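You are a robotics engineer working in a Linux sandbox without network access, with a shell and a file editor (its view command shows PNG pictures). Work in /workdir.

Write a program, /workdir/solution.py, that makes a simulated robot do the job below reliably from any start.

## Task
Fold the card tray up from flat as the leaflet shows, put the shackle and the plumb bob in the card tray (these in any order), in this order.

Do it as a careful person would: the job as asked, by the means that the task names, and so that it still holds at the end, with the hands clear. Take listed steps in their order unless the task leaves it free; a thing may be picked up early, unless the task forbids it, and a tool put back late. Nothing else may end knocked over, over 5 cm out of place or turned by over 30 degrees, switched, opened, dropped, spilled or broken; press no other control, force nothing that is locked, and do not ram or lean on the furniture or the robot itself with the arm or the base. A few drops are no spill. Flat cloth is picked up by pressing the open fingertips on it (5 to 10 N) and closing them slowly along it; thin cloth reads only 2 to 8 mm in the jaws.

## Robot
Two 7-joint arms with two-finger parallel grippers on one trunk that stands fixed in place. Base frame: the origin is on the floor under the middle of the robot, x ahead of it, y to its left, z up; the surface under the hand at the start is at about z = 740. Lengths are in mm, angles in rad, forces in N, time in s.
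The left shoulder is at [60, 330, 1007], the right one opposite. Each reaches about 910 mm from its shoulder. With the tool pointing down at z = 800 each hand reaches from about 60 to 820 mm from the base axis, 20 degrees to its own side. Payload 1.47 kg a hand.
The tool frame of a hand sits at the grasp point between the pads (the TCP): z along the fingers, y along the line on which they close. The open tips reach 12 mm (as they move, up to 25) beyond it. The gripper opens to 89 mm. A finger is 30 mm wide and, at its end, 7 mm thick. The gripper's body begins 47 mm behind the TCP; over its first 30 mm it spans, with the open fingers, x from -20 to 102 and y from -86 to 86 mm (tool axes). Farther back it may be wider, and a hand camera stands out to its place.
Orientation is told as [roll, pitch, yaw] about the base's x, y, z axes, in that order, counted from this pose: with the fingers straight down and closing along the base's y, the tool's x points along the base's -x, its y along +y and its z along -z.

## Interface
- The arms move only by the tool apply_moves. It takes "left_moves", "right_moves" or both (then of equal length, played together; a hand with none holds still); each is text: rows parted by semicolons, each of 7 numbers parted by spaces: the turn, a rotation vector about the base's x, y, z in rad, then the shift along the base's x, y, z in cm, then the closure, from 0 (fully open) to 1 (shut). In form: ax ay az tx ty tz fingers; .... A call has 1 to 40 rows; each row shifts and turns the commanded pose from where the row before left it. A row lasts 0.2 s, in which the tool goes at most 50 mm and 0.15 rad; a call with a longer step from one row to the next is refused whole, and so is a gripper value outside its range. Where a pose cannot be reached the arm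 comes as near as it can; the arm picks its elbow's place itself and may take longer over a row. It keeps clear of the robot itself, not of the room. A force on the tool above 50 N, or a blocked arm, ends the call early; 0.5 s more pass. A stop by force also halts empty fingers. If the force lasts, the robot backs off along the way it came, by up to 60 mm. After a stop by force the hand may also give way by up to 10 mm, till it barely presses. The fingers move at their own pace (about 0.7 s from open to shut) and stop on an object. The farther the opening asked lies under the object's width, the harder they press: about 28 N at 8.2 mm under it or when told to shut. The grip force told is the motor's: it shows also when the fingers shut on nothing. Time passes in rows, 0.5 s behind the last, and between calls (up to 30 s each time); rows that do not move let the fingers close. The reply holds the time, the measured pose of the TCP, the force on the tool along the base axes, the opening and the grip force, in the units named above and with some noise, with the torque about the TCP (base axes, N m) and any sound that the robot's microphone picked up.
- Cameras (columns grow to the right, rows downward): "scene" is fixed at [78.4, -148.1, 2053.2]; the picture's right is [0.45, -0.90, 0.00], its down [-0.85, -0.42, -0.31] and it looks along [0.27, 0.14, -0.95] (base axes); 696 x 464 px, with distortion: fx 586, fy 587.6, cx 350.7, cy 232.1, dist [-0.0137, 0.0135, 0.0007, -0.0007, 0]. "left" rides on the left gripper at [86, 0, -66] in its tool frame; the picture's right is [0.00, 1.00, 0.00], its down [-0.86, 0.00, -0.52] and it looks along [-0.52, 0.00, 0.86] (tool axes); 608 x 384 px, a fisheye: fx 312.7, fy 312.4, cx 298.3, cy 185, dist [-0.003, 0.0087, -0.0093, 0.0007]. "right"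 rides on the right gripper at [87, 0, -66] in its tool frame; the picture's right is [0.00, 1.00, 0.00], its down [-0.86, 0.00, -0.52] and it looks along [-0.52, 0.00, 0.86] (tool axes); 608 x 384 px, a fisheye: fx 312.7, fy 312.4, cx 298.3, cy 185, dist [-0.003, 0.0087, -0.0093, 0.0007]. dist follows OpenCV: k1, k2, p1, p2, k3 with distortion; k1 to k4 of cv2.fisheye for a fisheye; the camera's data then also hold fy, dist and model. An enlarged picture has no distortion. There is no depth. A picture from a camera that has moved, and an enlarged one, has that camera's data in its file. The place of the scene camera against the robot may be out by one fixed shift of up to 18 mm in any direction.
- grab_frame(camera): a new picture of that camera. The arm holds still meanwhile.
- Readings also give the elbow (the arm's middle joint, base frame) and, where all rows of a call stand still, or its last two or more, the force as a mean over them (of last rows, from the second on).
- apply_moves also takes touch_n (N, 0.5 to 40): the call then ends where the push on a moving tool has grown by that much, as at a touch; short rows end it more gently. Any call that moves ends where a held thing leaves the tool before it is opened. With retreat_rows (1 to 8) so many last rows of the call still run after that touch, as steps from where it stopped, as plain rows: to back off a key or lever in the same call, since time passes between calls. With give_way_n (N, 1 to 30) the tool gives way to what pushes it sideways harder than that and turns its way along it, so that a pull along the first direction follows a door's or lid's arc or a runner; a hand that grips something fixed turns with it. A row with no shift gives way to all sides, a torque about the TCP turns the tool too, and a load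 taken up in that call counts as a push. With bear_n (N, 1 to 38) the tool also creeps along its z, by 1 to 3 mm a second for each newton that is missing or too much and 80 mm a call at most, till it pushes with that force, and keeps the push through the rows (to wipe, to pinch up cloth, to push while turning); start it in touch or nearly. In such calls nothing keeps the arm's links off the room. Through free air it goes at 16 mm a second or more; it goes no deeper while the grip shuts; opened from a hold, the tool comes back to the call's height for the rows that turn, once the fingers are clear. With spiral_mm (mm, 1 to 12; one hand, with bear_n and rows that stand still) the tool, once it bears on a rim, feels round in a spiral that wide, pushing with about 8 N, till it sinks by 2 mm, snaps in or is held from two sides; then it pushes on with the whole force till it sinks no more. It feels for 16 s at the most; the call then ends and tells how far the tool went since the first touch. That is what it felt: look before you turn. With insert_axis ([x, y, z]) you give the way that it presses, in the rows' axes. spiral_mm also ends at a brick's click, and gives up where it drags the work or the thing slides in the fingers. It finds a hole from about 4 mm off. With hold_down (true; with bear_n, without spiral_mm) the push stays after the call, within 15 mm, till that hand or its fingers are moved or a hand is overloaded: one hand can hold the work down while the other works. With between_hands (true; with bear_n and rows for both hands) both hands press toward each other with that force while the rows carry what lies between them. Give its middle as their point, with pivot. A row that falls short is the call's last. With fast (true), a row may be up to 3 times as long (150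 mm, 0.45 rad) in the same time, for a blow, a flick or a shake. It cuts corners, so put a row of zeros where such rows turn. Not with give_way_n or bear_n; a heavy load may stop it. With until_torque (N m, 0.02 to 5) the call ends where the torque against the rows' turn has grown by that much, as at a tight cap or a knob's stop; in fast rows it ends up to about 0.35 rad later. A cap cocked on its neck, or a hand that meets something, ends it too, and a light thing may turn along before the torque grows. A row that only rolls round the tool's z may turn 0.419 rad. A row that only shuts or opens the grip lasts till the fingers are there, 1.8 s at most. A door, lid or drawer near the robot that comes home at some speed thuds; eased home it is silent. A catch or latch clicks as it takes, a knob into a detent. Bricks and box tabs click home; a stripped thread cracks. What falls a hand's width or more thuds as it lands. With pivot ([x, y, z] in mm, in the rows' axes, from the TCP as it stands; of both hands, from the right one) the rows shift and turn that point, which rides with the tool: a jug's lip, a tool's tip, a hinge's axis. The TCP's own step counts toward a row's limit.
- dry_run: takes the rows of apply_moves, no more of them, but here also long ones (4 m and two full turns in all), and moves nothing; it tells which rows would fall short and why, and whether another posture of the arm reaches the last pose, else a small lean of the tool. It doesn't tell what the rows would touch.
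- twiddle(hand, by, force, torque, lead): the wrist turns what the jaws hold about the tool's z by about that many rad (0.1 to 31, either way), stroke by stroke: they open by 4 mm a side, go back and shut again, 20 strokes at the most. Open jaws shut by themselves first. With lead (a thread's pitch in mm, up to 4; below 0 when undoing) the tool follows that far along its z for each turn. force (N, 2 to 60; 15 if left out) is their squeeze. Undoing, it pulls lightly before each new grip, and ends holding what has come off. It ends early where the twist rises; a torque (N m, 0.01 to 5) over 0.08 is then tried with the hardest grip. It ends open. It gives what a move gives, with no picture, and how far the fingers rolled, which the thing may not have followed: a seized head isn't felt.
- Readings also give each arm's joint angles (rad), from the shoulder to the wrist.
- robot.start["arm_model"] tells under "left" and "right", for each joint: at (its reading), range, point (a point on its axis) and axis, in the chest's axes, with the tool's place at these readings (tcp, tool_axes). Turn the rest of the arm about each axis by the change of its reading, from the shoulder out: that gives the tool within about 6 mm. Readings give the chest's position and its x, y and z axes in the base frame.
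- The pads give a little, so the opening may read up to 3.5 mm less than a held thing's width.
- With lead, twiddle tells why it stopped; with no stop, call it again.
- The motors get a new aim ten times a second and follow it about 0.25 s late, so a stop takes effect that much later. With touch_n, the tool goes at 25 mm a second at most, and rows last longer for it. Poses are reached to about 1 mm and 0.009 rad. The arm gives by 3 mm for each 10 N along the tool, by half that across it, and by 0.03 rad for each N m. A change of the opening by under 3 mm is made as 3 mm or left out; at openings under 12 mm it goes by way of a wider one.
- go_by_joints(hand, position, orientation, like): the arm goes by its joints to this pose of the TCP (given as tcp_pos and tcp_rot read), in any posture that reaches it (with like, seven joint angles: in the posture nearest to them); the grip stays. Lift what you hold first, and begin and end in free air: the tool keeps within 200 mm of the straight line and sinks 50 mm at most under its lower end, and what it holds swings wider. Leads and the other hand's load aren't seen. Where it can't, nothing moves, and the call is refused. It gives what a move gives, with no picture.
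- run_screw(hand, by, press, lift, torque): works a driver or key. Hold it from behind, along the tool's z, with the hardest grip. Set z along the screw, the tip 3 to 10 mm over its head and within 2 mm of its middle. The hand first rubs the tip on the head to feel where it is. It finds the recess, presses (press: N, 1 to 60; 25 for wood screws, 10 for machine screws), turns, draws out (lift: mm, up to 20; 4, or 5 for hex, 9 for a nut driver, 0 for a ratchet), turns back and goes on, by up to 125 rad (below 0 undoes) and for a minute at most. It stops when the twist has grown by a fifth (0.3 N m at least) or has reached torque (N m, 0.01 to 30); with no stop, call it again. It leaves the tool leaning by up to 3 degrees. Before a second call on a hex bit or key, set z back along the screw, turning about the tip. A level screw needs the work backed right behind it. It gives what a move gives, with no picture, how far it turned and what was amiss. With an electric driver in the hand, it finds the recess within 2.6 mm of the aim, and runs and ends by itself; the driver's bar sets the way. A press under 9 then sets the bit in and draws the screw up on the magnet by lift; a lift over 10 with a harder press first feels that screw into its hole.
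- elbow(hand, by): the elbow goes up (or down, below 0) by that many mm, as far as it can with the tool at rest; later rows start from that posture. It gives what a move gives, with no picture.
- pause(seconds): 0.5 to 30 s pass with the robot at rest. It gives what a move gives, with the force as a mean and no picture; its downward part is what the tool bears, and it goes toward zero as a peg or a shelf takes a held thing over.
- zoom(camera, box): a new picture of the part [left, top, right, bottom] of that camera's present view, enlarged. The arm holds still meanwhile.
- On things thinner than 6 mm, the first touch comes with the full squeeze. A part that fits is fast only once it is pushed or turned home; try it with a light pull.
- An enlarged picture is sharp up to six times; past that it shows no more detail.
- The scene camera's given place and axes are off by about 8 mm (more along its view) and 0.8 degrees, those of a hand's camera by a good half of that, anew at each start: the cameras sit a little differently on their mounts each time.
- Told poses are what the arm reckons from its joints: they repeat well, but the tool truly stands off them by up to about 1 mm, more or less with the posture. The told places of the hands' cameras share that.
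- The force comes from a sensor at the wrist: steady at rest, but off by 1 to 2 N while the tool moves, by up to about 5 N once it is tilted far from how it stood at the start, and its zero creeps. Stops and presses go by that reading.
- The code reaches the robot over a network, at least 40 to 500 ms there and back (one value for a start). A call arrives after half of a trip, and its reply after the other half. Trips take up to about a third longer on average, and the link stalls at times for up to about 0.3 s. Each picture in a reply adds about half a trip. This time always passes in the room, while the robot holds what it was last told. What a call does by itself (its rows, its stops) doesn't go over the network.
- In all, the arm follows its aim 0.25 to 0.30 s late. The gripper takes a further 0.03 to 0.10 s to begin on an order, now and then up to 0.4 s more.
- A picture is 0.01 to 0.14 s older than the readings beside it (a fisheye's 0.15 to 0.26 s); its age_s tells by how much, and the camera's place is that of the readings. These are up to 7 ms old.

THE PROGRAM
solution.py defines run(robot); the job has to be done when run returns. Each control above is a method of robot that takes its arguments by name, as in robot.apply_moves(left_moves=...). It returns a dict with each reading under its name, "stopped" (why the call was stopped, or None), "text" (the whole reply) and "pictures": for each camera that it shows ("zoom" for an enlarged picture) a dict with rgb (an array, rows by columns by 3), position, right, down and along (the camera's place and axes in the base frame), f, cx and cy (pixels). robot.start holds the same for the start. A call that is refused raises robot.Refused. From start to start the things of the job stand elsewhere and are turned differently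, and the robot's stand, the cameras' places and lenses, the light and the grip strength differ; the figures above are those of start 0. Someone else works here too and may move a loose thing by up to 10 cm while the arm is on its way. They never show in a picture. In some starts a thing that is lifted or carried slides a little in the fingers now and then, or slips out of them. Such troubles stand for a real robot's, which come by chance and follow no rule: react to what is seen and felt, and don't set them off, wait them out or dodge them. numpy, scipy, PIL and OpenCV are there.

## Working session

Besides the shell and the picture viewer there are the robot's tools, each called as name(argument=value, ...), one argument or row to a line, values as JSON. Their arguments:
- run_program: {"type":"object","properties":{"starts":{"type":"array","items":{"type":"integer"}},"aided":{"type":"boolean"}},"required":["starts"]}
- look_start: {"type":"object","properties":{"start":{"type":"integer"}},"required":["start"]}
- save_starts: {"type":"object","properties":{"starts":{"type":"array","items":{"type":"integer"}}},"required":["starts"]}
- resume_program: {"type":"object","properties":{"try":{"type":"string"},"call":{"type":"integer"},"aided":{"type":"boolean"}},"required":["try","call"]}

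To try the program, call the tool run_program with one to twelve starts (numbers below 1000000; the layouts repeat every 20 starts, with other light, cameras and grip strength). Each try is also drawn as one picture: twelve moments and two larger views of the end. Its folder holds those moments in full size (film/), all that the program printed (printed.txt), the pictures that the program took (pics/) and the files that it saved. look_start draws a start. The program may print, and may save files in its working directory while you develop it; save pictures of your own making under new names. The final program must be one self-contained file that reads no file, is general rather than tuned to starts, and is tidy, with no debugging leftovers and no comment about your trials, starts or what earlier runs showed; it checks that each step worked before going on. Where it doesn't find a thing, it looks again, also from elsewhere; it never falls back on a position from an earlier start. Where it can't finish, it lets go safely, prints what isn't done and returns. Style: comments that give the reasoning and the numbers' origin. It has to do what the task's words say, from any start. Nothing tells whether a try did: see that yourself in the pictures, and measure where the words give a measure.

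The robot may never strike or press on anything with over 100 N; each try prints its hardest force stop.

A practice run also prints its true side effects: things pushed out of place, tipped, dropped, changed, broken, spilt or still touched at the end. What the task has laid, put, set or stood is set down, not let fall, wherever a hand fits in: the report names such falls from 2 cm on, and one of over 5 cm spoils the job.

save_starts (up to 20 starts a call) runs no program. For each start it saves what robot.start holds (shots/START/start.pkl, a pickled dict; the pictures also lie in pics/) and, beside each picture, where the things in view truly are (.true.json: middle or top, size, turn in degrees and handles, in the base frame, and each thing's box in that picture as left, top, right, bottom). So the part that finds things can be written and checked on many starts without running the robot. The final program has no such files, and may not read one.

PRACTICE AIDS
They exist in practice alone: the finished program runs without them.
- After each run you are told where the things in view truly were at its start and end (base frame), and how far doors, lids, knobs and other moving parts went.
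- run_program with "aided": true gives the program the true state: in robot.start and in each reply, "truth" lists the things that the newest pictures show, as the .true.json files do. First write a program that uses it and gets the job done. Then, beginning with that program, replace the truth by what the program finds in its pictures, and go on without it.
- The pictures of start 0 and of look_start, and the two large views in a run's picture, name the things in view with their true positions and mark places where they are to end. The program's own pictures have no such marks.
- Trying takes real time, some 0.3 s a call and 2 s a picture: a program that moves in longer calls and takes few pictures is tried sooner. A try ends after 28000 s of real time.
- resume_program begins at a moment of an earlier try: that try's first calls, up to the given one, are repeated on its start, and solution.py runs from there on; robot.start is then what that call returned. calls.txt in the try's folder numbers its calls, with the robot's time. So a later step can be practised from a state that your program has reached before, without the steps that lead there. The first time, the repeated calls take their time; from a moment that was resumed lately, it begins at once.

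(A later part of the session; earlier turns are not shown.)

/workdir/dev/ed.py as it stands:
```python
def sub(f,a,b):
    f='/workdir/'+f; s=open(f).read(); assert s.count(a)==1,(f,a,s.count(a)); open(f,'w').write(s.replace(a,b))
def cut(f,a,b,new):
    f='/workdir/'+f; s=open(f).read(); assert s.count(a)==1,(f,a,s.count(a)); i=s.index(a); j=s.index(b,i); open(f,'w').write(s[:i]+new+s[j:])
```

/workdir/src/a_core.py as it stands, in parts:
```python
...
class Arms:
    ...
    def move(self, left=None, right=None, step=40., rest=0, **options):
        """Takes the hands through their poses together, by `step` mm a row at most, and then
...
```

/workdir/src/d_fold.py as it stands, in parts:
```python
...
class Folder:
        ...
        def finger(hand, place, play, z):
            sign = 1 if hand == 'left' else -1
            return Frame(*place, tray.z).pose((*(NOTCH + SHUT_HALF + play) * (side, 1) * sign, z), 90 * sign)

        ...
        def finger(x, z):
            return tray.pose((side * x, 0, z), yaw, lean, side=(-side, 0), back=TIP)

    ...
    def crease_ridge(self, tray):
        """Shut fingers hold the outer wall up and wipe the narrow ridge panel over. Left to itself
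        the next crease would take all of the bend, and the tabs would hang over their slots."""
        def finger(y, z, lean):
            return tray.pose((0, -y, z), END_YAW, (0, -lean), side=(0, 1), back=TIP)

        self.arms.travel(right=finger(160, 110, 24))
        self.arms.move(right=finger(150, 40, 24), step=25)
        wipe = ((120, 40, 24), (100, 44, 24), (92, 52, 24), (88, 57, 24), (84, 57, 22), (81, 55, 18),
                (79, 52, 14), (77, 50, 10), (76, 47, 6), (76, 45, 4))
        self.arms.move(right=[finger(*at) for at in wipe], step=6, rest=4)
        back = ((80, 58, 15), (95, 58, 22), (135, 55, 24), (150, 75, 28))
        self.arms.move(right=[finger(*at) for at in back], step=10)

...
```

```bash
cd /workdir && cat src/f_job.py src/e_load.py
```

```text
# ---------------------------------------------------------------------------------------------
# The job

# Views of the whole table: the camera's x, y and height, and the hand's lean. They keep the
# fingers above the leaflet, which is 270 mm tall, and fill in what the fingers hide in each other.
OVERVIEW = ((520, -160, 430, -35), (540, -160, 410, -19), (480, 0, 390, -10),
            (540, 150, 410, -19), (520, 150, 430, -35))
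WIDER_OVERVIEW = ((500, 230, 410, -19), (500, 0, 430, -42), (560, -300, 410, -19))
# A perfect match is 1 and bare table 0.
SEEN = 0.42                       # above the 0.3 that one metal thing shares with the other's outline
TRAY_SEEN = 0.35                  # shade, grain and the things inside may take half of the card away


class Job:
    """Does the steps in order, and looks after each whether it worked."""

    def __init__(self, robot):
        self.robot, self.arms, self.eyes = robot, Arms(robot), Eyes()
        self.folder, self.loader = Folder(self.arms), Loader(self.arms)
        self.table = self.shape = None
        self.views = []           # the newest pictures of the tray
        self.folded = False
        self.missing = KINDS

    @property
    def tray(self):
        return Frame(*self.shape[:3], TABLE_Z)

    def grab(self):
        return self.robot.grab_frame(camera='right')['pictures']['right']

    def picture(self, x, y, height, lean=0., yaw=END_YAW):
        """A picture with the camera at that height over (x, y)."""
        gap = self.arms.aim['right'][6] if self.arms.carrying else OPEN
        self.arms.fly('right', np.r_[(x, y, TABLE_Z + height) - tool_axes(yaw, lean) @ CAMERA, yaw, lean, 0, gap])
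        return self.grab()

    def picture_of(self, spot):
        """The camera is tilted by 31 degrees; a lean of 19 puts the spot well above the fingers in
        the picture. Far spots are seen aslant, which keeps the hand off the leaflet."""
        x = min(spot[0] + 10, 560)
        return self.picture(x, spot[1], 320, -19 - np.degrees(np.arctan2(spot[0] + 10 - x, 320)))

    def pictures_of_tray(self):
        """One from above for the tray's place, and one from aslant for the angles of its panels."""
        return [self.picture_of(self.shape), self.picture(*self.shape[:2] + (120, -100), 260)]

    def survey(self):
        """Finds everything, and how the camera sits on its mount."""
        self.arms.fly('left', np.r_[360., 420, TABLE_Z + 310, LEFT_YAW, 0, 0, 0])
        self.folder.park_left(Frame(400, 200, 0, TABLE_Z))
        pictures = []
        for views in (OVERVIEW, WIDER_OVERVIEW):
            pictures += [self.picture(*view) for view in views]
            self.shape = self.eyes.find_blank(pictures)
            if self.shape is not None and self.eyes.find_board(pictures, self.shape):
                break
        else:
            raise Failed('the flat blank or the board is not in sight')
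        above = np.clip(self.shape[:2], (400, -100), (470, 140))      # in easy reach and clear of the left arm
        around = [self.picture(*above - spin((CAMERA[0], 0), yaw), 346, 0, yaw) for yaw in (-30, -105, -180, -255)]
        self.views = self.pictures_of_tray()
        self.shape = self.eyes.calibrate(around + self.views, self.shape)
        self.table = self.eyes.find_table(pictures + around)
        self.look()

    def face_tray(self):
        """Names the tray's sides and ends by where they are now."""
        if abs(wrap(self.shape[2])) > 90:
            self.shape = self.shape[TURNED_ROUND]
        self.shape[2] = wrap(self.shape[2], 180)

    def look(self, **creases):
        """Measures the tray anew. If it isn't where it was left, the search widens."""
        elsewhere = [OVERVIEW[1:4], WIDER_OVERVIEW]
        for _ in range(5):
            self.face_tray()
            self.views = self.pictures_of_tray()
            shape, match = self.eyes.find_tray(self.views, self.shape, **creases)
            if match > TRAY_SEEN and (np.abs(shape - self.shape)[:3] < 40).all():
                self.shape = shape
                return
            if match < TRAY_SEEN and elsewhere:
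                found = [self.eyes.find_tray([self.picture(*view)], self.shape) for view in elsewhere.pop(0)]
                shape, match = max(found, key=lambda result: result[1])
            if match > TRAY_SEEN:     # creases are measured only in pictures that are aimed at the tray
                self.shape[:3] = shape[:3]
        raise Failed('the tray is not in sight')

    def let_go(self):
        """Sets down what is held, and lifts both hands clear."""
        arms = self.arms
        if arms.carrying:
            self.loader.put_back()
        if arms.leaning:          # the pin stays till the other hand is clear of the springy card
            with contextlib.suppress(Failed):
                arms.lean_on(arms.leaning, 15)
                arms.rise(set(HANDS) - {arms.leaning}, TABLE_Z + HIGH)
        arms.rise(HANDS, TABLE_Z + HIGH)

    def attempt(self, act, *arguments):
        """A move that goes wrong is broken off; the next look tells what it has left."""
        try:
            act(*arguments)
        except Failed as error:
            print('Broken off:', error)
            self.let_go()
            self.folder.park_left(self.tray)

    def repeat(self, trouble, act, done, **creases):
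        """Does a step, again and harder if need be, till the pictures show that it is done."""
        for harder in (0, 1, 2, 3, 3, 3):
            self.place_tray()
            self.attempt(act, harder)
            self.look(**creases)
            if done():
                return
        raise Failed(trouble)

    def place_tray(self):
        """Brings the tray to where there is room for the next steps, unless it is there."""
        def bring():
            if self.shape[WALLS[FAR]] > 60:
                self.folder.shift(self.tray, goal)
                self.shape[:3] = goal
            else:
                side, way = self.table.way_to(self.shape[:3], goal)
                self.folder.slide(self.tray, side, way)
                if abs(way[0, 2] - self.shape[2]) > 90:
                    self.shape = self.shape[TURNED_ROUND]
                self.shape[:3] = goal

        room = self.table.room_for_ends if self.shape[WALLS[NEAR]] > 60 else self.table.room_for_walls
        goal = self.table.best_place(room, self.table.room_for_ends)
        for tries in itertools.count():
            if (np.abs(self.shape[:3] - goal) < (30, 40, 6)).all() and room(self.shape[:3]) > min(room(goal) - 8, 2):
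                return
            if tries == 5:
                raise Failed('the tray could not be brought to a free place')
            self.attempt(bring)
            self.look()

    def fold(self):
        def turn_round(_):
            goal = self.table.best_place(self.table.room_for_ends)
            self.folder.turn_round(self.tray, goal)
            self.shape[:3] = goal + (0, 0, 180)

        # A crease that took stands at about 20 degrees, a raised wall at 95.
        self.repeat('the near wall takes no crease', lambda harder: self.folder.crease_near_wall(self.tray, harder),
                    lambda: self.shape[WALLS[NEAR]] > 10, walls=[NEAR])
        self.repeat('the far wall takes no crease', lambda _: self.folder.crease_far_wall(self.tray),
                    lambda: self.shape[WALLS[FAR]] > 8, walls=WALLS)
        for side in WALLS:
            self.repeat('a long wall does not stand', lambda _: self.folder.raise_wall(self.tray, side),
                        lambda: self.shape[WALLS[side]] > 85, walls=[side])
        self.fold_end()
        self.repeat('the tray could not be turned round', turn_round, lambda: self.shape[FLAPS[LEFT][0]] > 80)
        self.fold_end()
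        self.folded = True

    def fold_end(self):
        """Folds the right end: the ears in, then the end wall up, over them and into its slots."""
        def open_ears():
            return [side for side in WALLS if self.shape[EARS[side, RIGHT]] < 78]

        def turn_ears(harder):
            folder.pin_for_end(self.tray)
            for side in open_ears():
                folder.turn_ear_in(self.tray, side, 160 + 3 * harder)
            folder.let_go(self.tray)

        def raise_flap(harder):
            folder.pin_for_end(self.tray)
            folder.raise_flap(self.tray, harder)
            folder.let_go(self.tray)

        def latched():
            return self.arms.clicks > clicks and self.shape[outer] > 80

        def close_flap(_):
            nonlocal squared
            folder.pin_for_end(self.tray, 15)     # the working hand mostly presses down itself
            if not latched():
                if self.shape[FLAPS[RIGHT]].sum() > 235:      # of 270: it is wedged short of the slots
                    folder.straddle(self.tray)
                else:
                    folder.crease_ridge(self.tray)
                    folder.roll_over(self.tray)
                folder.latch(self.tray)
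            if self.arms.clicks > clicks:
                folder.square_ridge(self.tray)
                squared = True
            folder.let_go(self.tray)

        folder, clicks, outer, squared = self.folder, self.arms.clicks, FLAPS[RIGHT][0], False
        self.repeat('an ear does not stay in', turn_ears, lambda: not open_ears(), ears=WALLS)
        self.shape[list(WALLS.values())] = 89.    # the ears have drawn the walls upright
        self.repeat('an end flap does not rise', raise_flap, lambda: self.shape[outer] > 33, flap=True)
        self.repeat('the tabs do not click into their slots', close_flap, lambda: latched() and squared, flap=True)
        self.shape[FLAPS[RIGHT]] = FLAP_STAGES[-1]

    def load(self):
        inside = {}
        for turn in range(8):
            # In turns, because one thing may be in the way of the other.
            self.attempt(self.put_in, self.missing[turn % len(self.missing)], -np.sign(sum(inside.values())))
            self.look()
            inside = self.contents()
            self.missing = [kind for kind in KINDS if kind not in inside]
            if not self.missing:
                return
        raise Failed('a thing could not be put in')

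    def put_in(self, kind, half):
        """A picture from over the tray tells whether that is still there, and whether the thing has
        slid in the fingers; either way it would come down on a wall."""
        self.pick_up(kind)
        held, picture = self.loader.bring(kind, self.tray, half), self.grab()
        shape, match = self.eyes.find_tray([picture], self.shape)
        if match < TRAY_SEEN or (np.abs(shape - self.shape)[:3] > 7).any():
            self.look()
            held, picture = self.loader.bring(kind, self.tray, half), self.grab()
        seen, match = self.eyes.find_thing(picture, kind, held.xy, 20, held.z)
        slid = spin(seen.xy - held.xy, -held.yaw)[0] if match > SEEN else 0.
        self.loader.set_down(spin((-np.clip(slid, -30, 30), 0), held.yaw))

    def contents(self):
        """The things that lie in the tray, each with its place along it."""
        inside = {}
        for kind in KINDS:
            at, match = self.eyes.find_thing(self.views[0], kind, self.tray.xy, 70, TABLE_Z + CARD)
            place = spin(at.xy - self.tray.xy, -self.tray.yaw)
            if match > SEEN and (np.abs(place) < (45, 70)).all():
                inside[kind] = place[1]
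        return inside

    def lying(self, picture, kind, spot, radius):
        """The frame of a thing that lies on the board or on the table, or None."""
        at, match = self.eyes.find_thing(picture, kind, spot, radius, TABLE_Z + BOARD_THICK)
        if self.table.off_board(np.r_[at.xy, 0], [(0, 0)]) > 0:
            at, match = self.eyes.find_thing(picture, kind, at.xy, 20, TABLE_Z)
        return at if match > SEEN else None

    def pick_up(self, kind):
        """Finds a thing, from the board to the tray, and grips it once it lies still under the hand."""
        board = self.table.board.xy
        for spot in (board, (board + self.tray.xy) / 2, board + (90, -90), board - (70, 90), self.tray.xy):
            at = self.lying(self.picture_of(spot), kind, spot, 170)
            for _ in range(3):
                if at is None:
                    break
                self.loader.hover(kind, at)
                before, at = at, self.lying(self.grab(), kind, at.xy, 110)
                if at and np.linalg.norm(at.xy - before.xy) < 15 and abs(wrap(at.yaw - before.yaw)) < 15:
                    return self.loader.take(kind, at, self.table)
        raise Failed('the %s is not in sight' % kind.name)


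def run(robot):
    job = Job(robot)
    try:
        job.survey()
        job.fold()
        job.load()
    except (Failed, robot.Refused) as error:
        undone = ['the tray is not folded'] * (not job.folded)
        undone += ['the %s is not in the tray' % kind.name for kind in job.missing]
        print('Not done: %s (%s).' % (', '.join(undone), error))
        with contextlib.suppress(Failed, robot.Refused):
            job.let_go()
# ---------------------------------------------------------------------------------------------
# Loading

# Each thing lies across the tray, whose inside is 110 by 158 mm. width: between the pads;
# offset: from the thing's middle to its frame; head: the side that its pin's head stands out to;
# berth: how far from the tray's middle it goes; lean: of the hand, away from the end wall.
Kind = collections.namedtuple('Kind', 'name faces brass width offset head berth lean')
KINDS = (Kind('shackle', shackle_faces, False, 45, 0, -1, 21, 0),
         Kind('plumb bob', bob_faces, True, 28, 5, 1, 38, 8))
TIPS_UP = 2.5                     # fingertips over what a thing lies on
CARRY = 85.                       # a carried thing clears the walls by 33 mm, enough if it tilts in the grip


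class Loader:
    """Takes a thing with the right hand and sets it down in the tray."""

    def __init__(self, arms):
        self.arms = arms
        self.taken = None         # the pose in which the held thing was gripped
        self.twist = 0.           # and its yaw, counted from the hand's

    @staticmethod
    def grip(kind, at):
        """The pose that holds a thing across its middle. Of the two yaws that do so, this one is
        farther from the ends of the wrist's range."""
        return at.pose((0, 0, TIPS_UP), wrap(at.yaw + 130, 180) - 130 - at.yaw, gap=kind.width)

    def hover(self, kind, at):
        """Comes to where the hand's camera has the thing in the middle of its picture."""
        pose = changed(self.grip(kind, at), 75, OPEN)
        self.arms.fly('right', changed(pose, 60))
        self.arms.travel(right=pose)

    def take(self, kind, at, table):
        arms = self.arms
        pose = changed(self.grip(kind, at), gap=kind.width + 22)
        arms.move(right=changed(pose, 60), rest=1)
        if arms.move(right=pose, step=5, touch_n=6):
            if arms.aim['right'][2] - pose[2] < BOARD_THICK:
                self.nudge(at, table)
            raise Failed('a finger met something beside the ' + kind.name)
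        arms.move(right=changed(pose, gap=kind.width - 14), rest=4)       # the hardest grip
        if not self.holds(kind):
            self.release()
            raise Failed('the fingers did not close on the ' + kind.name)
        arms.carrying, self.taken, self.twist = True, arms.aim['right'], at.yaw - pose[3]
        arms.move(right=changed(self.taken, CARRY - (at.z - TABLE_Z)), step=15)

    def nudge(self, at, table):
        """With a finger on the board's rim the grip would be too high to hold. Just over the rim,
        that finger closes the 11 mm to the thing and pushes it 25 mm clear."""
        shift = max((0, 36), (0, -36), key=lambda point: table.off_board(np.r_[at.xy, at.yaw], [point]))
        pose = changed(self.arms.aim['right'], 2)
        self.arms.move(right=[pose, pose + np.r_[spin(shift, at.yaw), np.zeros(5)]], step=5, rest=1)

    def holds(self, kind):
        return abs(self.arms.gap('right') - kind.width + 2) < 6    # the pads give about 2 mm

    def bring(self, kind, tray, half):
        """Carries the held thing over the left (1) or right (-1) half of the tray; with half 0,
        over the one that its head points to. Gives the thing's frame there."""
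        arms = self.arms
        now = arms.aim['right']
        yaw = wrap(tray.yaw + 130, 180) - 130
        facing = np.sign(cos(self.twist + yaw - tray.yaw))
        half = half or facing * kind.head
        spot = np.array([facing * kind.offset, half * kind.berth, CARRY])
        over = tray.pose(spot + (0, 0, TIPS_UP), yaw - tray.yaw, (0, -half * kind.lean), kind.width)
        over = changed(over, gap=now[6])
        # First toward the robot, then along the table: that way passes in front of the leaflet.
        # The hand turns only over the tray, where that can't take its elbow outward.
        arms.move(right=[np.r_[min(now[0], over[0] + 120), now[1:]], np.r_[over[:3], now[3:]], over], step=30, rest=2)
        if not self.holds(kind):
            arms.carrying = arms.gap('right') > now[6] + 3        # something still keeps the fingers apart
            raise Failed('the %s slipped' % kind.name)
        x, y, z = tray.to_base(spot)
        return Frame(x, y, tray.yaw + 90 - 90 * facing, z)

    def lower(self, depth):
        """Lowers the held thing till it touches. Gives how much higher than expected that is."""
        over = self.arms.aim['right']
        self.arms.move(right=changed(over, -6 - depth), step=4, touch_n=3)
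        return self.arms.aim['right'][2] - (over[2] - depth)

    def set_down(self, shift):
        """Shifts the thing that hangs over the tray, and lets go of it only down inside."""
        self.arms.move(right=self.arms.aim['right'] + np.r_[shift, np.zeros(5)], step=10)
        if self.lower(CARRY - CARD) > 30:         # the other thing is 24 mm high at most, a wall 49
            raise Failed("the thing came down on the tray's wall")
        self.release()

    def put_back(self):
        """Sets the held thing down where it was taken from, which is known to be free."""
        over = changed(self.taken, CARRY)
        self.arms.rise(['right'], over[2])
        now = self.arms.aim['right']
        self.arms.move(right=[np.r_[now[:3], over[3:]], np.r_[min(now[0], over[0]), over[1:]], over], step=30, rest=2)
        self.lower(CARRY)
        self.release()

    def release(self):
        """The fingers open only a little, to keep off the tray's walls and what lies in it."""
        self.arms.carrying = False
        self.arms.move(right=changed(self.arms.aim['right'], gap=self.arms.gap('right') + 10), rest=3)
        self.arms.rise(['right'], TABLE_Z + HIGH)
```

```bash
cd /workdir && cat src/b_see.py src/c_plan.py
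```

```text
# ---------------------------------------------------------------------------------------------
# Seeing
#
# Pictures of the right hand's camera are redrawn as plans of the table. A model of the thing
# looked for is drawn into the same plan, and moved and folded till the two agree.

FAR, NEAR = 1, -1
RIGHT, LEFT = -1, 1
# The tray's shape is a vector: x, y, yaw, and then the angles of its creases at these indices.
WALLS = {FAR: 3, NEAR: 4}
EARS = {(FAR, RIGHT): 5, (NEAR, RIGHT): 6, (FAR, LEFT): 7, (NEAR, LEFT): 8}
FLAPS = {RIGHT: [9, 10, 11], LEFT: [12, 13, 14]}      # outer wall, ridge, inner wall
TURNED_ROUND = [0, 1, 2, 4, 3, 8, 7, 6, 5, 12, 13, 14, 9, 10, 11]
# Angles of a wall and its two ears; pressing the wall onto the floor bends the ears outward.
WALL_STAGES = [(wall, 0, 0) for wall in range(0, 101, 5)] + [(wall, -43, -43) for wall in range(60, 131, 5)]
# Shapes that an end flap goes through on its way from flat to latched.
FLAP_STAGES = np.array([(0, 0, 0), (0, 8, 25), (47, 14, 27), (51, 38, 27), (70, 62, 60), (89, 91, 88)], float)


def tray_faces(shape):
    """The card's faces as (corners, outward normal, colour) in the tray's frame. The colour's
    channels are those of Eyes.card_in: card at all, card that faces up, dark cut edge or slot."""
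    faces = []

    def panel(origin, along, across, outline, cuts):
        normal = np.cross(along, across)
        outline = np.array(outline, float)
        middle = origin + outline @ [along, across]
        for way in (normal, -normal):
            faces.append((middle + way * CARD / 2, way, (1, np.clip(way[2] * 2 - 0.3, 0, 1), 0)))
        for i in cuts:
            run = outline[i] - outline[i - 1]
            way = (run[1] * along - run[0] * across) / np.linalg.norm(run)
            corners = middle[[i - 1, i, i, i - 1]] + np.outer([1, 1, -1, -1], normal * CARD / 2)
            faces.append((corners, way, (1, np.clip(way[2] * 2 - 1, 0, 0.5), 1)))

    def strip(length, half, half_at_end):    # it laps over its hinges, which closes the bends
        return [(-1.5, -half), (length, -half_at_end), (length, half_at_end), (-1.5, half)]

    x, y, z = np.eye(3)
    panel(z * CARD / 2 - y * END_HINGE, y, x, strip(2 * END_HINGE, WALL_HINGE, WALL_HINGE), [])
    for side, end in EARS:
        slot = [(side * across, end * along, CARD + 0.1) for across, along in ((18, 80), (42, 80), (42, 84), (18, 84))]
        faces.append((np.array(slot), z, (0, 0, 1)))
    for side, index in WALLS.items():
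        hinge = x * side * WALL_HINGE + z * CARD / 2
        up = x * side * cos(shape[index]) + z * sin(shape[index])
        inward = z * cos(shape[index]) - x * side * sin(shape[index])
        panel(hinge, up, y, strip(WALL, EAR_HINGE, EAR_HINGE), [2])
        for end in (RIGHT, LEFT):
            angle = shape[EARS[side, end]]
            panel(hinge + y * end * EAR_HINGE, y * end * cos(angle) + inward * sin(angle), up,
                  [(-1.5, 4), (53, 4), (53, 30.5), (28, 44.5), (-1.5, 46)], [1, 2, 3, 4])
    for end, indices in FLAPS.items():
        hinge = y * end * END_HINGE + z * CARD / 2
        panels = ((OUTER, 1.5, 58, 58, [1, 3]), (RIDGE, 1.5, 54, 54, []), (INNER, 0, 54, 51, [1, 2, 3]))
        for angle, (length, lap, half, half_at_end, cuts) in zip(np.cumsum(shape[indices]), panels):
            along = y * end * cos(angle) + z * sin(angle)
            panel(hinge, along, x, strip(length + lap, half, half_at_end), cuts)
            hinge = hinge + along * length
    return faces


def board_faces(_):
    corners = [(x * BOARD_HALF[0], y * BOARD_HALF[1], BOARD_THICK) for x, y in ((1, 1), (1, -1), (-1, -1), (-1, 1))]
    return [(np.array(corners), None, (1, 1, 0))]


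def rod(start, end, radius, end_radius=None, colour=(1, 0, 0), sides=12):
    """A level round bar or cone. The colour's channels are steel and brass."""
    start, end = np.array(start, float), np.array(end, float)
    across = np.cross(end - start, (0, 0, 1))
    angles = np.arange(sides) * 360 / sides
    ring = np.outer(cos(angles), across / np.linalg.norm(across)) + np.outer(sin(angles), (0, 0, 1))
    return np.vstack([start + ring * radius, end + ring * (radius if end_radius is None else end_radius)]), None, colour


def shackle_faces(_):
    """Measured in close views. x runs from the pin to the bow; the pin's head points to -y."""
    bow = [(-28.5, -17)] + [(10.5 + 17 * cos(a), 17 * sin(a)) for a in range(-90, 91, 30)] + [(-28.5, 17)]
    bow = [(x, y, 8.3 - x / 10) for x, y in bow]
    pin = [rod((-28.5, a, 11), (-28.5, b, 11), radius)
           for a, b, radius in ((-22, 24, 5.5), (-22.5, -11.5, 11), (11.5, 22.5, 11), (-35, -24, 7))]
    return [rod(a, b, 5.5) for a, b in zip(bow, bow[1:])] + pin


def bob_faces(_):
    """Measured in close views. x runs from the point to the knob; the body is a hexagon."""
    return [rod((-49.5, 0, 12), (-19.5, 0, 12), 0.5, 12), rod((-19.5, 0, 12), (19.5, 0, 12), 13, sides=6),
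            rod((20, 0, 12), (26, 0, 12), 4.5, colour=(0, 1, 0)), rod((26, 0, 12), (32, 0, 12), 8, colour=(0, 1, 0))]


class Model:
    """A thing to look for: its faces for a given shape, and the height of what it lies on."""

    def __init__(self, faces, z):
        self.faces, self.z = functools.lru_cache(32)(lambda angles: faces(np.r_[0, 0, 0, angles])), z

    def placed(self, shape):
        """All corners and normals in the base frame, with each face's span of corners and colour."""
        corners, normals, colours = zip(*self.faces(tuple(shape[3:])))
        ends = np.cumsum([len(face) for face in corners])
        normals = np.array([np.zeros(3) if normal is None else normal for normal in normals])
        return (Frame(*shape[:3], self.z).to_base(np.vstack(corners)), Frame(0, 0, shape[2], 0).to_base(normals),
                np.c_[np.r_[0, ends[:-1]], ends], np.array(colours, float))


def camera_of(picture, mount):
    """The camera's place and axes, corrected by how it sits on its mount (mm and degrees)."""
    axes = np.array([picture['right'], picture['down'], picture['along']])
    return picture['position'] + mount[:3] @ axes, Rotation.from_rotvec(np.radians(mount[3:])).as_matrix() @ axes


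class Plan:
    """Channels of a fisheye picture on a level grid; rows run along x and columns along y."""

    def __init__(self, picture, channels, mount, centre, half, z, step):
        self.picture, self.z, self.step = picture, z, step
        self.corner = np.asarray(centre, float) - half
        self.position, self.axes = camera_of(picture, mount)
        self.grid = self.corner + step * np.moveaxis(np.indices(np.int32(2 * np.ones(2) * half / step)), 0, -1)
        ray = (np.dstack([self.grid, np.full(self.grid.shape[:2], z)]) - self.position) @ self.axes.T
        out = np.hypot(ray[..., 0], ray[..., 1]) + 1e-9
        angle = np.arctan2(out, ray[..., 2])
        bent = angle * np.polyval([*picture['dist'][3::-1], 1], angle ** 2) / out
        column = np.float32(picture['cx'] + picture['f'] * bent * ray[..., 0])
        row = np.float32(picture['cy'] + picture['fy'] * bent * ray[..., 1])
        self.seen = cv2.remap(cv2.GaussianBlur(channels, (0, 0), step / 3), column, row, cv2.INTER_LINEAR)
        # The open fingers hide two bands that slant outward from row 235 on; the palm begins at row 370.
        aside = np.abs(column - picture['cx'])
        finger = (row > 218) & (aside > 82) & (aside < 175 + 0.9 * (row - 235))
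        inside = (row > 2) & (row < 352) & (column > 2) & (column < channels.shape[1] - 3) & (angle < 1.05)
        self.valid = np.float32(inside & ~finger)

    def hide(self, frame, half):
        self.valid *= (np.abs(spin(self.grid - frame.xy, -frame.yaw)) > half).any(-1)

    def draw(self, placed, mount=None):
        """What the plan would show of a model; with a mount, if the camera sat that way."""
        corners, normals, spans, colours = placed
        position, axes = (self.position, self.axes) if mount is None else camera_of(self.picture, mount)
        rays = (corners - position) @ axes.T @ self.axes
        spots = self.position[:2] + rays[:, :2] * (self.z - self.position[2]) / rays[:, 2:]
        pixels = np.int32(np.round((spots - self.corner)[:, ::-1] / self.step * 16))
        middles = np.add.reduceat(corners, spans[:, 0]) / np.diff(spans)
        facing = ((position - middles) * normals).sum(1) >= 0
        canvas = np.zeros(self.seen.shape, np.uint8)
        for i in np.argsort(middles[:, 2] - 1e-3 * np.linalg.norm(position - middles, axis=1)):
            if facing[i]:
                hull = cv2.convexHull(pixels[spans[i, 0]:spans[i, 1]])
                cv2.fillConvexPoly(canvas, hull, (colours[i] * 255).tolist(), cv2.LINE_AA, 4)
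        return np.float32(canvas) / 255

    def misfit(self, placed, blur, mount=None):
        difference = (self.draw(placed, mount) - self.seen) * self.valid[..., None]
        every = max(1, int(blur / self.step))
        return cv2.GaussianBlur(difference, (0, 0), blur / self.step)[::every, ::every].ravel() * every * self.step

    def search(self, model, shape, yaws, loyalty=0.):
        """Slides the model over the plan at each yaw. Gives the best shape. One that faces the
        other way than the given shape has to be better by the part `loyalty`."""
        middle = self.grid[len(self.grid) // 2, self.grid.shape[1] // 2]
        evidence = (self.seen[..., :2] - 0.5) * self.valid[..., None]
        best = (-np.inf, shape)
        for yaw in yaws:
            drawn = self.draw(model.placed(np.r_[middle, yaw, shape[3:]]))[..., :2]
            rim = cv2.dilate(drawn.max(-1), np.ones((9, 9))) - drawn.max(-1)    # wide areas of the colour don't match
            score = sum(cv2.filter2D(evidence[..., i], -1, drawn[..., i] - rim, borderType=cv2.BORDER_CONSTANT)
                        for i in range(2))
            score -= loyalty * np.abs(score) * (abs(wrap(yaw - shape[2])) > 90)
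            at = np.unravel_index(score.argmax(), score.shape)
            if score[at] > best[0]:
                best = (score[at], np.r_[self.grid[at], yaw, shape[3:]])
        return best[1]

    def match(self, model, shape, channel=0, slack=1):
        """The part of the model that shows as it should, less the part of its rim that does too.
        The rim begins `slack` cells out. Up to a third of the model may be out of view."""
        drawn = self.draw(model.placed(shape))[..., channel]
        inner, outer = (cv2.dilate(drawn, np.ones((2 * cells + 1,) * 2)) for cells in (slack, slack + 4))
        rim = (outer - inner) * self.valid
        shown = self.seen[..., channel] * self.valid
        return ((shown * drawn).sum() / max((drawn * self.valid).sum(), drawn.sum() * 2 / 3, 1)
                - (shown * rim).sum() / max(rim.sum(), 1))


def least_squares(misfit, start, steps, blurs, spread=np.inf):
    """Gauss-Newton over the entries whose step is not 0, from blurred plans to sharp ones.
    `spread` is how far each entry is expected to be from its start."""
    free = np.flatnonzero(steps)
    scale, values = np.asarray(steps, float)[free], np.array(start, float)
    prior = 20 * (scale / np.broadcast_to(spread, values.shape)[free]) ** 2    # a misfit of 20 mm² is one sigma
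    for blur in blurs:
        here = misfit(values, blur)
        rates = np.array([misfit(values + step, blur) - misfit(values - step, blur)
                          for step in np.diag(steps)[free]]) / 2
        curvature = np.float64(rates @ rates.T) + np.diag(prior)
        change = np.linalg.solve(curvature + 1e-3 * np.diag(np.diag(curvature)) + 0.05 * np.eye(len(free)),
                                 rates @ here + prior * (values - start)[free] / scale)
        values[free] -= np.clip(change, -8, 8) * scale
    return values


def fit(plans, model, shape, creases=(), blurs=(5, 5, 3, 3, 1.5, 1.5), turn=0.4):
    """Refines a thing's place and the angles of the given creases."""
    def misfit(values, blur):
        placed = model.placed(values)
        return np.concatenate([plan.misfit(placed, blur) for plan in plans])

    steps, spread = np.zeros(len(shape)), np.full(len(shape), 10.)
    steps[:3], spread[:3], steps[list(creases)] = (1, 1, turn), np.inf, 2
    return least_squares(misfit, shape, steps, blurs, spread)


def ramp(values, low, high):
    return np.clip((values - low) / (high - low), 0, 1)


class Eyes:
    """Finds the things of the job in pictures."""

    def __init__(self):
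        self.tray_model = Model(tray_faces, TABLE_Z)
        self.mount = np.zeros(6)
        self.card = None          # the card's colour measures under this light
        self.contrast = 0.07      # how much yellower than the table's wood it is
        self.board = None

    @staticmethod
    def colours(picture):
        """Three log ratios that don't depend on brightness, and the log of the brightness.
        Yellowness: the weight 0.85 cancels sheen and shade, and card lies 0.05 to 0.08 above the wood.
        Green: card that faces up lies 0.08 above the wood.
        Blue: grey lies 0.45 above card, and brass 0.8 below it."""
        red, green, blue = np.moveaxis(np.log(cv2.GaussianBlur(np.float32(picture['rgb']), (0, 0), 0.7) + 4), -1, 0)
        return np.dstack([green - red - 0.85 * (blue - green), green - red, blue - red, green])

    def card_in(self, picture):
        yellow, green, blue, _ = np.moveaxis(self.colours(picture) - self.card, -1, 0)
        light = np.log(np.float32(picture['rgb']).mean(-1) + 4)
        dark = cv2.morphologyEx(light, cv2.MORPH_BLACKHAT, cv2.getStructuringElement(cv2.MORPH_ELLIPSE, (9, 9)))
        channels = np.dstack([ramp(yellow / self.contrast, -0.75, -0.2), ramp(green, -0.065, -0.02),
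                              ramp(dark, 0.05, 0.4)])
        return np.float32(channels * ramp(blue, 0.25, 0.15)[..., None])

    def metal_in(self, picture):
        _, _, blue, light = np.moveaxis(self.colours(picture) - self.card, -1, 0)
        steel = ramp(blue, 0.06, 0.22) * ramp(light, -1.3, -1.0)      # the fingers are grey too, but nearly black
        return np.float32(np.dstack([steel, ramp(blue, -0.3, -0.5), 0 * blue]))

    def brown_and_white_in(self, picture):
        _, _, blue, light = np.moveaxis(self.colours(picture) - self.card, -1, 0)
        channels = np.dstack([ramp(blue, 0.25, 0.12), ramp(blue, 0.12, 0.25)])
        return np.float32(channels * ramp(light, -1.4, -1)[..., None])

    def mosaic(self, pictures, channels_in):
        """One coarse plan of the whole table from several pictures; the nearest view counts most."""
        plans = [Plan(picture, channels_in(picture), self.mount, (500, 20), (400, 480), TABLE_Z, 3)
                 for picture in pictures]
        weights = [plan.valid / (np.linalg.norm(plan.grid - plan.position[:2], axis=-1) + 200) ** 4 for plan in plans]
        whole = plans[0]
        whole.seen = np.float32(sum(plan.seen * weight[..., None] for plan, weight in zip(plans, weights))
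                                / (sum(weights)[..., None] + 1e-30))
        whole.valid = np.float32(sum(weights) > 0)
        return whole

    def find_blank(self, pictures):
        """Finds the flat blank, or None, and learns the card's colour from it."""
        colours = self.mosaic(pictures, self.colours)
        middle = (np.abs(colours.grid - (500, 0)) < (110, 330)).all(-1) & (colours.valid > 0)
        # Most of the table's middle is wood, so this is a first guess at the card's colour.
        self.card = np.percentile(colours.seen[middle], 25, axis=0) + (0.075, 0.085, 0.09, 0.4)
        card = self.mosaic(pictures, self.card_in)
        blank = card.search(self.tray_model, np.zeros(15), range(-90, 90, 5))
        blank = fit([card], self.tray_model, blank, blurs=(6, 4, 4))
        if card.match(self.tray_model, blank) < 0.45:
            return None
        inside = card.draw(self.tray_model.placed(blank))[..., 0]
        around = cv2.dilate(inside, np.ones((31, 31))) - inside
        self.card, wood = (np.median(colours.seen[part * card.valid > 0.9], axis=0) for part in (inside, around))
        self.contrast = np.clip(self.card[0] - wood[0], 0.045, 0.075)
        return blank

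    def find_board(self, pictures, blank):
        """Finds the board that the things lie on, or None."""
        card, model = self.mosaic(pictures, self.card_in), Model(board_faces, TABLE_Z)
        card.valid *= 1 - cv2.dilate(card.draw(self.tray_model.placed(blank))[..., 0], np.ones((3, 3)))
        board = fit([card], model, card.search(model, np.zeros(3), range(-90, 90, 6)), blurs=(6, 4, 4), turn=1)
        self.board = Frame(*board, TABLE_Z) if card.match(model, board) > 0.3 else None
        return self.board

    def find_table(self, pictures):
        """The table's near edge runs along y; it is where brown begins. The leaflet's foot is the
        line with most brown before it and white behind."""
        plan = self.mosaic(pictures, self.brown_and_white_in)
        ahead = np.abs(plan.grid[0, :, 1] - 100) < 250
        edge = plan.grid[np.cumsum((0.5 * plan.valid - plan.seen[..., 0])[:120, ahead].sum(1)).argmax(), 0, 0]
        best = (15, Frame(900, 0, 0, TABLE_Z))    # a foot shorter than 15 samples of 6 mm is none
        for yaw in range(-36, 37):
            spots = Frame(0, 100, yaw, 0).to_base(np.moveaxis(np.mgrid[400:900:2, -500:500:6, :1], 0, -1)[:, :, 0])
            row, column = np.moveaxis(np.float32((spots[..., :2] - plan.corner) / plan.step), -1, 0)
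            brown, white = np.moveaxis(cv2.remap(plan.seen, column, row, cv2.INTER_LINEAR), -1, 0)
            score = (np.minimum(brown[:-8], brown[3:-5]) * np.minimum(white[5:-3], white[8:])).sum(1)
            if score.max() > best[0]:
                best = (score.max(), Frame(*spots[score.argmax() + 4, len(spots[0]) // 2, :2], yaw, TABLE_Z))
        return Table(edge + 10, best[1], self.board)      # the edge is seen from afar, to about 10 mm

    def tray_plans(self, pictures, shape, half=(190, 250), step=1.5):
        plans = [Plan(picture, self.card_in(picture), self.mount, shape[:2], half, TABLE_Z, step)
                 for picture in pictures]
        for plan in plans:        # the board is as yellow as card
            plan.hide(self.board, BOARD_HALF + 12)
        return plans

    def calibrate(self, pictures, blank):
        """Views of the blank from all sides agree only with the camera's true place on its mount,
        which is off by some 4 mm and 0.5 degrees."""
        def misfit(values, blur):
            placed = self.tray_model.placed(np.r_[values[:3], blank[3:]])
            return np.concatenate([plan.misfit(placed, blur, values[3:]) for plan in plans])

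        plans = self.tray_plans(pictures, blank, 240)
        values = least_squares(misfit, np.r_[blank[:3], self.mount], [1, 1, 0.4, 1, 1, 1.5, 0.2, 0.2, 0.4],
                               (6, 6, 3, 3, 1.5, 1.5, 1.5), [np.inf] * 3 + [4] * 3 + [0.5] * 3)
        self.mount = values[3:]
        return np.r_[values[:3], blank[3:]]

    def find_tray(self, pictures, shape, **creases):
        """Measures the tray where it was left, and also where a coarse search of the first picture
        puts it, in case it has been moved. Gives the better shape and how well it matches."""
        plan, = self.tray_plans(pictures[:1], shape, (300, 350), 3)
        elsewhere = plan.search(self.tray_model, shape, shape[2] + np.arange(-180, 180, 5), 0.1)
        found = self.measure_tray(pictures, shape, **creases)
        if (np.abs(elsewhere - found[0])[:3] > (8, 8, 5)).any():
            other = self.measure_tray(pictures, elsewhere, **creases)
            if other[1] > found[1] + 0.03:
                return other
        return found

    def measure_tray(self, pictures, shape, walls=(), ears=(), flap=False):
        """Measures the tray's place, and the angles of the named walls and right ears and of the
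        right flap. Gives the shape and how well it matches."""
        def choose(indices, choices):
            def cost(angles):
                shape[indices] = angles
                placed = self.tray_model.placed(shape)
                return sum(np.square(plan.misfit(placed, 1.5)).sum() for plan in plans)
            shape[indices] = min(choices, key=cost)

        plans = self.tray_plans(pictures, shape)
        shape = fit(plans, self.tray_model, shape, blurs=(8, 8, 5, 3))
        creases = [WALLS[side] for side in walls] + [EARS[side, RIGHT] for side in ears] + FLAPS[RIGHT] * flap
        for side in walls:
            choose([WALLS[side], EARS[side, RIGHT], EARS[side, LEFT]], WALL_STAGES)
        for side in ears:
            choose(EARS[side, RIGHT], range(-60, 121, 6))
        if flap:
            choose(FLAPS[RIGHT], np.vstack([np.linspace(a, b, 8) for a, b in zip(FLAP_STAGES, FLAP_STAGES[1:])]))
        shape = fit(plans, self.tray_model, shape, creases, (3, 3, 1.5, 1.5, 1.5))
        return shape, plans[0].match(self.tray_model, shape, slack=4)

    def find_thing(self, picture, kind, near, radius, z):
        """Looks for a thing that lies at height z. Gives its frame and how well it matches."""
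        model, channels = Model(kind.faces, z), self.metal_in(picture)
        coarse = Plan(picture, channels, self.mount, near, radius + 50, z + 12, 1.5)
        shape = coarse.search(model, np.zeros(3), range(0, 360, 8))
        fine = Plan(picture, channels, self.mount, shape[:2], 70, z + 12, 0.6)
        shape = fit([fine], model, shape, blurs=(3, 3, 2, 1, 1), turn=1.5)
        # A leg of the shackle looks much like the bob's body; a little brass tells them apart.
        shows_knob = not kind.brass or fine.match(model, shape, channel=1) > 0.08
        return Frame(*shape, z), fine.match(model, shape) * shows_knob


# ---------------------------------------------------------------------------------------------
# Where on the table to work

def along_outline(corners, spacing):
    corners = np.asarray(corners, float)
    return np.vstack([np.linspace(a, b, int(np.linalg.norm(b - a) / spacing) + 1, endpoint=False)
                      for a, b in zip(corners, np.roll(corners, -1, 0))])


QUARTER = np.array([(104.5, 85), (101, 113), (87, 138), (58, 138), (51, 193)])
HALF = np.vstack([QUARTER, QUARTER[::-1] * [-1, 1]])
OUTLINE = along_outline(np.vstack([HALF, -HALF]), 22)
NOTCH = np.array([54., 138.])     # the inside corner between an ear's end and the flap's side
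SHUT_HALF = np.array([8., 15.])   # shut fingers are 16 by 30 mm at the card's height


class Table:
    """What limits the room on the table. Places are arrays (..., 3) of x, y and yaw."""

    def __init__(self, edge, leaflet, board):
        self.edge = edge          # x of the near edge
        self.leaflet = leaflet    # a frame on the leaflet's foot whose x points into it
        self.board = board

    @staticmethod
    def spots(places, points):
        return places[..., None, :2] + spin(points, places[..., None, 2])

    def off_leaflet(self, places, points):
        return -spin(self.spots(places, points) - self.leaflet.xy, -self.leaflet.yaw)[..., 0].max(-1)

    def off_board(self, places, points):
        out = np.abs(spin(self.spots(places, points) - self.board.xy, -self.board.yaw)) - BOARD_HALF
        return (np.linalg.norm(np.maximum(out, 0), axis=-1) + np.minimum(out.max(-1), 0)).min(-1)

    def off_edge(self, places, points):
        return self.spots(places, points)[..., 0].min(-1) - self.edge

    def off_shoulder(self, places, points, shoulder=LEFT_SHOULDER):
        return np.linalg.norm(self.spots(places, points) - shoulder, axis=-1).min(-1)

    def room_for_walls(self, places):
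        """The least room to spare while the long walls are folded."""
        return np.min([
            self.off_board(places, OUTLINE) - 12,
            self.off_leaflet(places, OUTLINE) - 20,
            self.off_leaflet(places, [(172, -20), (172, 50)]),    # knuckle of the hand at the far wall
            self.off_edge(places, [(-80, 0)]) - 8,                # the near wall is pressed on here
            self.off_shoulder(places, [(-187, 0), (-235, -65)]) - 190,    # right wrist past the left arm
            REACH - self.off_shoulder(places, [(205, 85)]),       # left wrist, leaning out at the far wall
            REACH - self.off_shoulder(places, [(0, 0)], RIGHT_SHOULDER),
        ], 0)

    def room_for_ends(self, places):
        """The least room to spare while the right end is folded and the tray is turned round."""
        sweep = spin((0, 200), np.arange(0, 200, 8.))
        return np.min([
            self.off_board(places, sweep) - 12,
            self.off_board(places, [(-20, -225), (0, -225), (20, -225)]) - 10,    # finger past the flap
            self.off_leaflet(places, [(176, -150), (135, 0)]),    # hand camera at the far ear
            self.off_edge(places, [(-WALL_HINGE, -EAR_HINGE), (-WALL_HINGE, EAR_HINGE)]) - 5,
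            REACH - END_HINGE - self.off_shoulder(places, [(0, 0)], RIGHT_SHOULDER),
            self.off_shoulder(places, [(-116, -114)], RIGHT_SHOULDER) - 395,      # right elbow at the near ear
        ], 0)

    def best_place(self, needed, wanted=None):
        """The place with 10 mm to spare for what is needed (and for what is wanted, if that can be
        had too) that lies nearest to where both arms move most freely."""
        places = np.stack(np.meshgrid(np.arange(300., 600, 5), np.arange(0., 300, 5), np.arange(-16., 17, 4)), -1)
        places = places.reshape(-1, 3)
        cost = (((places - (440, 150, 4)) / (30, 40, 5)) ** 2).sum(1) + np.minimum(needed(places) - 10, 0) ** 2
        if wanted:
            cost += np.minimum(np.minimum(wanted(places) - 10, 0) ** 2 / 4, 20)
        return places[cost.argmin()]

    def lack_for_fingers(self, places, side):
        """The summed squares of the room that is missing for two fingers in the blank's notches."""
        left = (NOTCH + SHUT_HALF) * (side, 1)
        to_left, to_right = self.off_shoulder(places, [left]), self.off_shoulder(places, [-left], RIGHT_SHOULDER)
        ahead, aside = np.moveaxis(self.spots(places, [left])[..., 0, :] - LEFT_SHOULDER, -1, 0)
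        room = [self.off_board(places, [left, -left]) - 30,
                (self.off_leaflet(places, [left, -left]) - 45) * 2,
                (self.off_edge(places, [left, -left]) - 5) * 3,       # past the edge the card sags under a finger
                (to_left - 265) * 2, (to_right - 330) / 2, (REACH - 35 - np.maximum(to_left, to_right)) * 3,
                (places[..., 2] + 80 - np.degrees(np.arctan2(aside, ahead))) * 10,    # the left wrist's range
                (125 - np.abs(places[..., 2] - 24 * side)) * 10]      # the arms would cross
        return (np.minimum(room, 0) ** 2).sum(0)

    def way_to(self, start, goal):
        """Plans three legs from start to goal (either way round: the blank's ends are alike) that
        keep off the board, the leaflet and the table's edge. Gives the side of the notch that the
        left hand takes, and the places."""
        random = np.random.default_rng(0)
        choices = []
        for turn in wrap(goal[2] - start[2] + np.array([0., 180.])):
            ways = np.repeat(np.linspace(np.r_[start[:2], goal[2] - turn], goal, 4)[None], 2000, 0)
            ways[1:, 1:3, :2] += random.normal(size=(1999, 2, 2)) * random.uniform(0, 70, (1999, 1, 1))
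            ways[1:, 1:3, 2] = goal[2] - turn + turn * np.sort(random.uniform(-0.4, 1.4, (1999, 2))).clip(0, 1)
            legs = np.linspace(ways[:, :-1], ways[:, 1:], 5, axis=2)
            room = [self.off_board(legs, OUTLINE) - 20, self.off_leaflet(legs, OUTLINE) - 20,
                    self.off_edge(legs, [(0, 0)]) - 55]
            length = np.linalg.norm(np.diff(ways, axis=1), axis=-1).sum(1)
            common = (np.minimum(room, 0) ** 2).sum((0, 2, 3)) / 3 + length
            for side in (1, -1):
                cost = common + self.lack_for_fingers(legs, side).max(-1).sum(-1)
                choices.append((cost.min(), side, ways[cost.argmin()]))
        return min(choices, key=lambda choice: choice[0])[1:]
```

```bash
cd /workdir && cat dev/r6.py dev/shape.py dev/trace.py; cat mkd nt; ls runs | tail -15
```

```text
def wipe2(F,tray):
    def finger(y, z, lean): return tray.pose((0, -y, z), END_YAW, (0, -lean), side=(0, 1), back=TIP)
    A=F.arms
    A.travel(right=finger(160, 110, 24)); A.move(right=finger(150, WIPE[0][1], 24), step=25)
    for at in WIPE: A.move(right=finger(*at), step=6)
    A.move(right=[finger(*at) for at in ((80, 58, 15), (95, 58, 22), (135, 55, 24), (150, 75, 28))], step=10)
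def run(robot):
    j=revive(robot,SHAPE); trace(j); F=j.folder
    def close():
        F.pin_for_end(j.tray, PIN); note('ridge'); wipe2(F,j.tray) if WIPE else F.crease_ridge(j.tray); note('roll'); F.roll_over(j.tray); note('latch'); F.latch(j.tray)
        if j.arms.clicks: note('square'); F.square_ridge(j.tray)
        F.let_go(j.tray)
    j.attempt(close); j.look(flap=True)
SHAPE=[392.4,147.8,-2.5,89,89,88,88,88,88,54,50,59,89,91,88]; PIN=15
WIPE=((120, 28, 24), (105, 32, 24), (95, 38, 24), (91, 46, 24), (90, 53, 24), (88, 57, 24), (84, 57, 22), (81, 55, 18), (79, 52, 14), (77, 50, 10), (76, 47, 6), (76, 45, 4))

def trace(j, on=True):
    S=SPY[0]; old=S.note
    def nt(rep,name):
        r=old(rep,name)
        if 'left_tcp_pos' in rep and name=='apply_moves' and 'card tray' in S.T and getattr(S,'on',on):
            st=S.state(j.shape[2]); A=j.arms
            f=lambda h:I(rep.get(h+'_mean force',rep[h+'_force']))
            T=Frame(*st[:3],740); loc=lambda h:I([*spin(np.array(rep[h+'_tcp_pos'][:2])-T.xy,-T.yaw),rep[h+'_tcp_pos'][2]-740])
            note(S.n,'@%.1f,%.1f,%.1f'%tuple(st[:3]),'W',I(st[3:5]),'E',I(st[5:7]),'F',I(st[9:12]),'| L',loc('left'),'f',f('left'),'g%.1f'%rep['left_finger_gap'],'| R',loc('right'),'f',f('right'),'g%.1f'%rep['right_finger_gap'],(rep['stopped'] or '')[:32],'CLICK'*('click' in rep['text']))
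        return r
    S.note=nt
#!/bin/bash
cd /workdir; ./mk src/a_core.py src/b_see.py src/c_plan.py src/d_fold.py src/e_load.py src/f_job.py dev/spy.py dev/edges.py "$@"
#!/bin/bash
d=$(ls -d /workdir/runs/* | tail -1); sed -n '/^ridge/,/^square/p;$p' $d/notes.txt | sed 's/| L[^|]*|/|/; s/W 89,89 //' | cut -c1-110 | head -${1:-45}
074_start212
075_start212
076_start212
077_start212
078_start204
079_start204
080_start204
081_start222
081_start224
081_start227
081_start231
081_start232
081_start237
083_start224
084_start224
```

```bash
cd /workdir && python3 - <<'E'
exec(open('dev/ed.py').read())
s=open('src/d_fold.py').read()
old="""        self.arms.move(right=finger(150, 40, 24), step=25)
        wipe = ((120, 40, 24), (100, 44, 24), (92, 52, 24), (88, 57, 24), (84, 57, 22), (81, 55, 18),
                (79, 52, 14), (77, 50, 10), (76, 47, 6), (76, 45, 4))
"""
new="""        self.arms.move(right=finger(150, 28, 24), step=25)      # low, to get under a flap that hangs over
        wipe = ((120, 28, 24), (105, 32, 24), (95, 38, 24), (91, 46, 24), (90, 53, 24), (88, 57, 24),
                (84, 57, 22), (81, 55, 18), (79, 52, 14), (77, 50, 10), (76, 47, 6), (76, 45, 4))
"""
assert old in s
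import shutil; shutil.copytree('src','dev/src_084',dirs_exist_ok=True)
open('src/d_fold.py','w').write(s.replace(old,new))
E
sed -n '330,345p' runs/081_start224/calls.txt | cut -c1-150; grep -n "" runs/081_start224/notes.txt | tail -30 | cut -c1-200
```

```text
330 678.8 s apply_moves
331 680.4 s apply_moves
332 681.6 s apply_moves
333 683.3 s apply_moves
334 685.9 s apply_moves
335 687.4 s apply_moves
336 689.6 s go_by_joints
337 690.8 s pause
338 691.0 s grab_frame
339 692.7 s go_by_joints
340 693.9 s pause
341 694.1 s grab_frame
342 698.7 s apply_moves
343 700.3 s apply_moves
344 702.1 s apply_moves
345 704.5 s apply_moves
1:43 look @434,125,4 W0,0 E0,0 F0,0,0 elb-358
2:survey edge 242 lf 568,148,5 board 512,-179,20 mount [-2.1 -2.   3.4  0.6  0.   0.5] card 9,-12,-37,503
3:   slide 1 434,125,4 380,150,4
4:62 look @388,152,6 W0,0 E0,0 F0,0,0 
5:91 look @386,154,6 W0,20 E0,0 F0,0,0 
6:111 look @387,156,5 W15,21 E0,0 F0,0,0 
7:133 look @387,156,5 W95,21 E-43,0 F0,0,0 
8:154 look @389,156,5 W95,95 E-43,-43 F0,0,0 
9:169 look @395,150,-0 W95,95 E-43,-43 F0,0,0 
10:194 look @395,150,0 W95,95 E89,88 F0,0,0 
11:229 look @395,150,0 W89,89 E89,88 F44,10,36 
12:265 look @396,149,0 W89,89 E89,88 F90,73,83 
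13:281 look @394,152,-0 W89,89 E-43,-43 F0,0,0 
14:306 look @394,151,-0 W89,89 E89,90 F0,0,0 
15:341 look @394,151,-0 W89,89 E89,90 F44,7,39 
16:380 look @394,150,-1 W89,89 E89,90 F54,46,35 
17:415 look @392,148,-2 W89,89 E89,90 F54,50,60 
18:449 look @391,145,-4 W89,89 E89,90 F54,50,60 
19:483 look @391,144,-5 W89,89 E89,90 F54,49,60 
20:518 look @389,142,-6 W89,89 E89,90 F54,49,61 elb-336
21:554 look @388,140,-7 W89,89 E89,90 F54,46,64 elb-340
22:end 555 1095.7
```

```bash
cd /workdir && cat > dev/shape.py <<'E'
SHAPE=[394,151,-0.2,89,89,89,90,88,88,44,7,39,89,91,88]; PIN=15
WIPE=None
E
./mkd dev/state.py dev/trace.py dev/shape.py dev/r6.py
```

```text
(no output)
```

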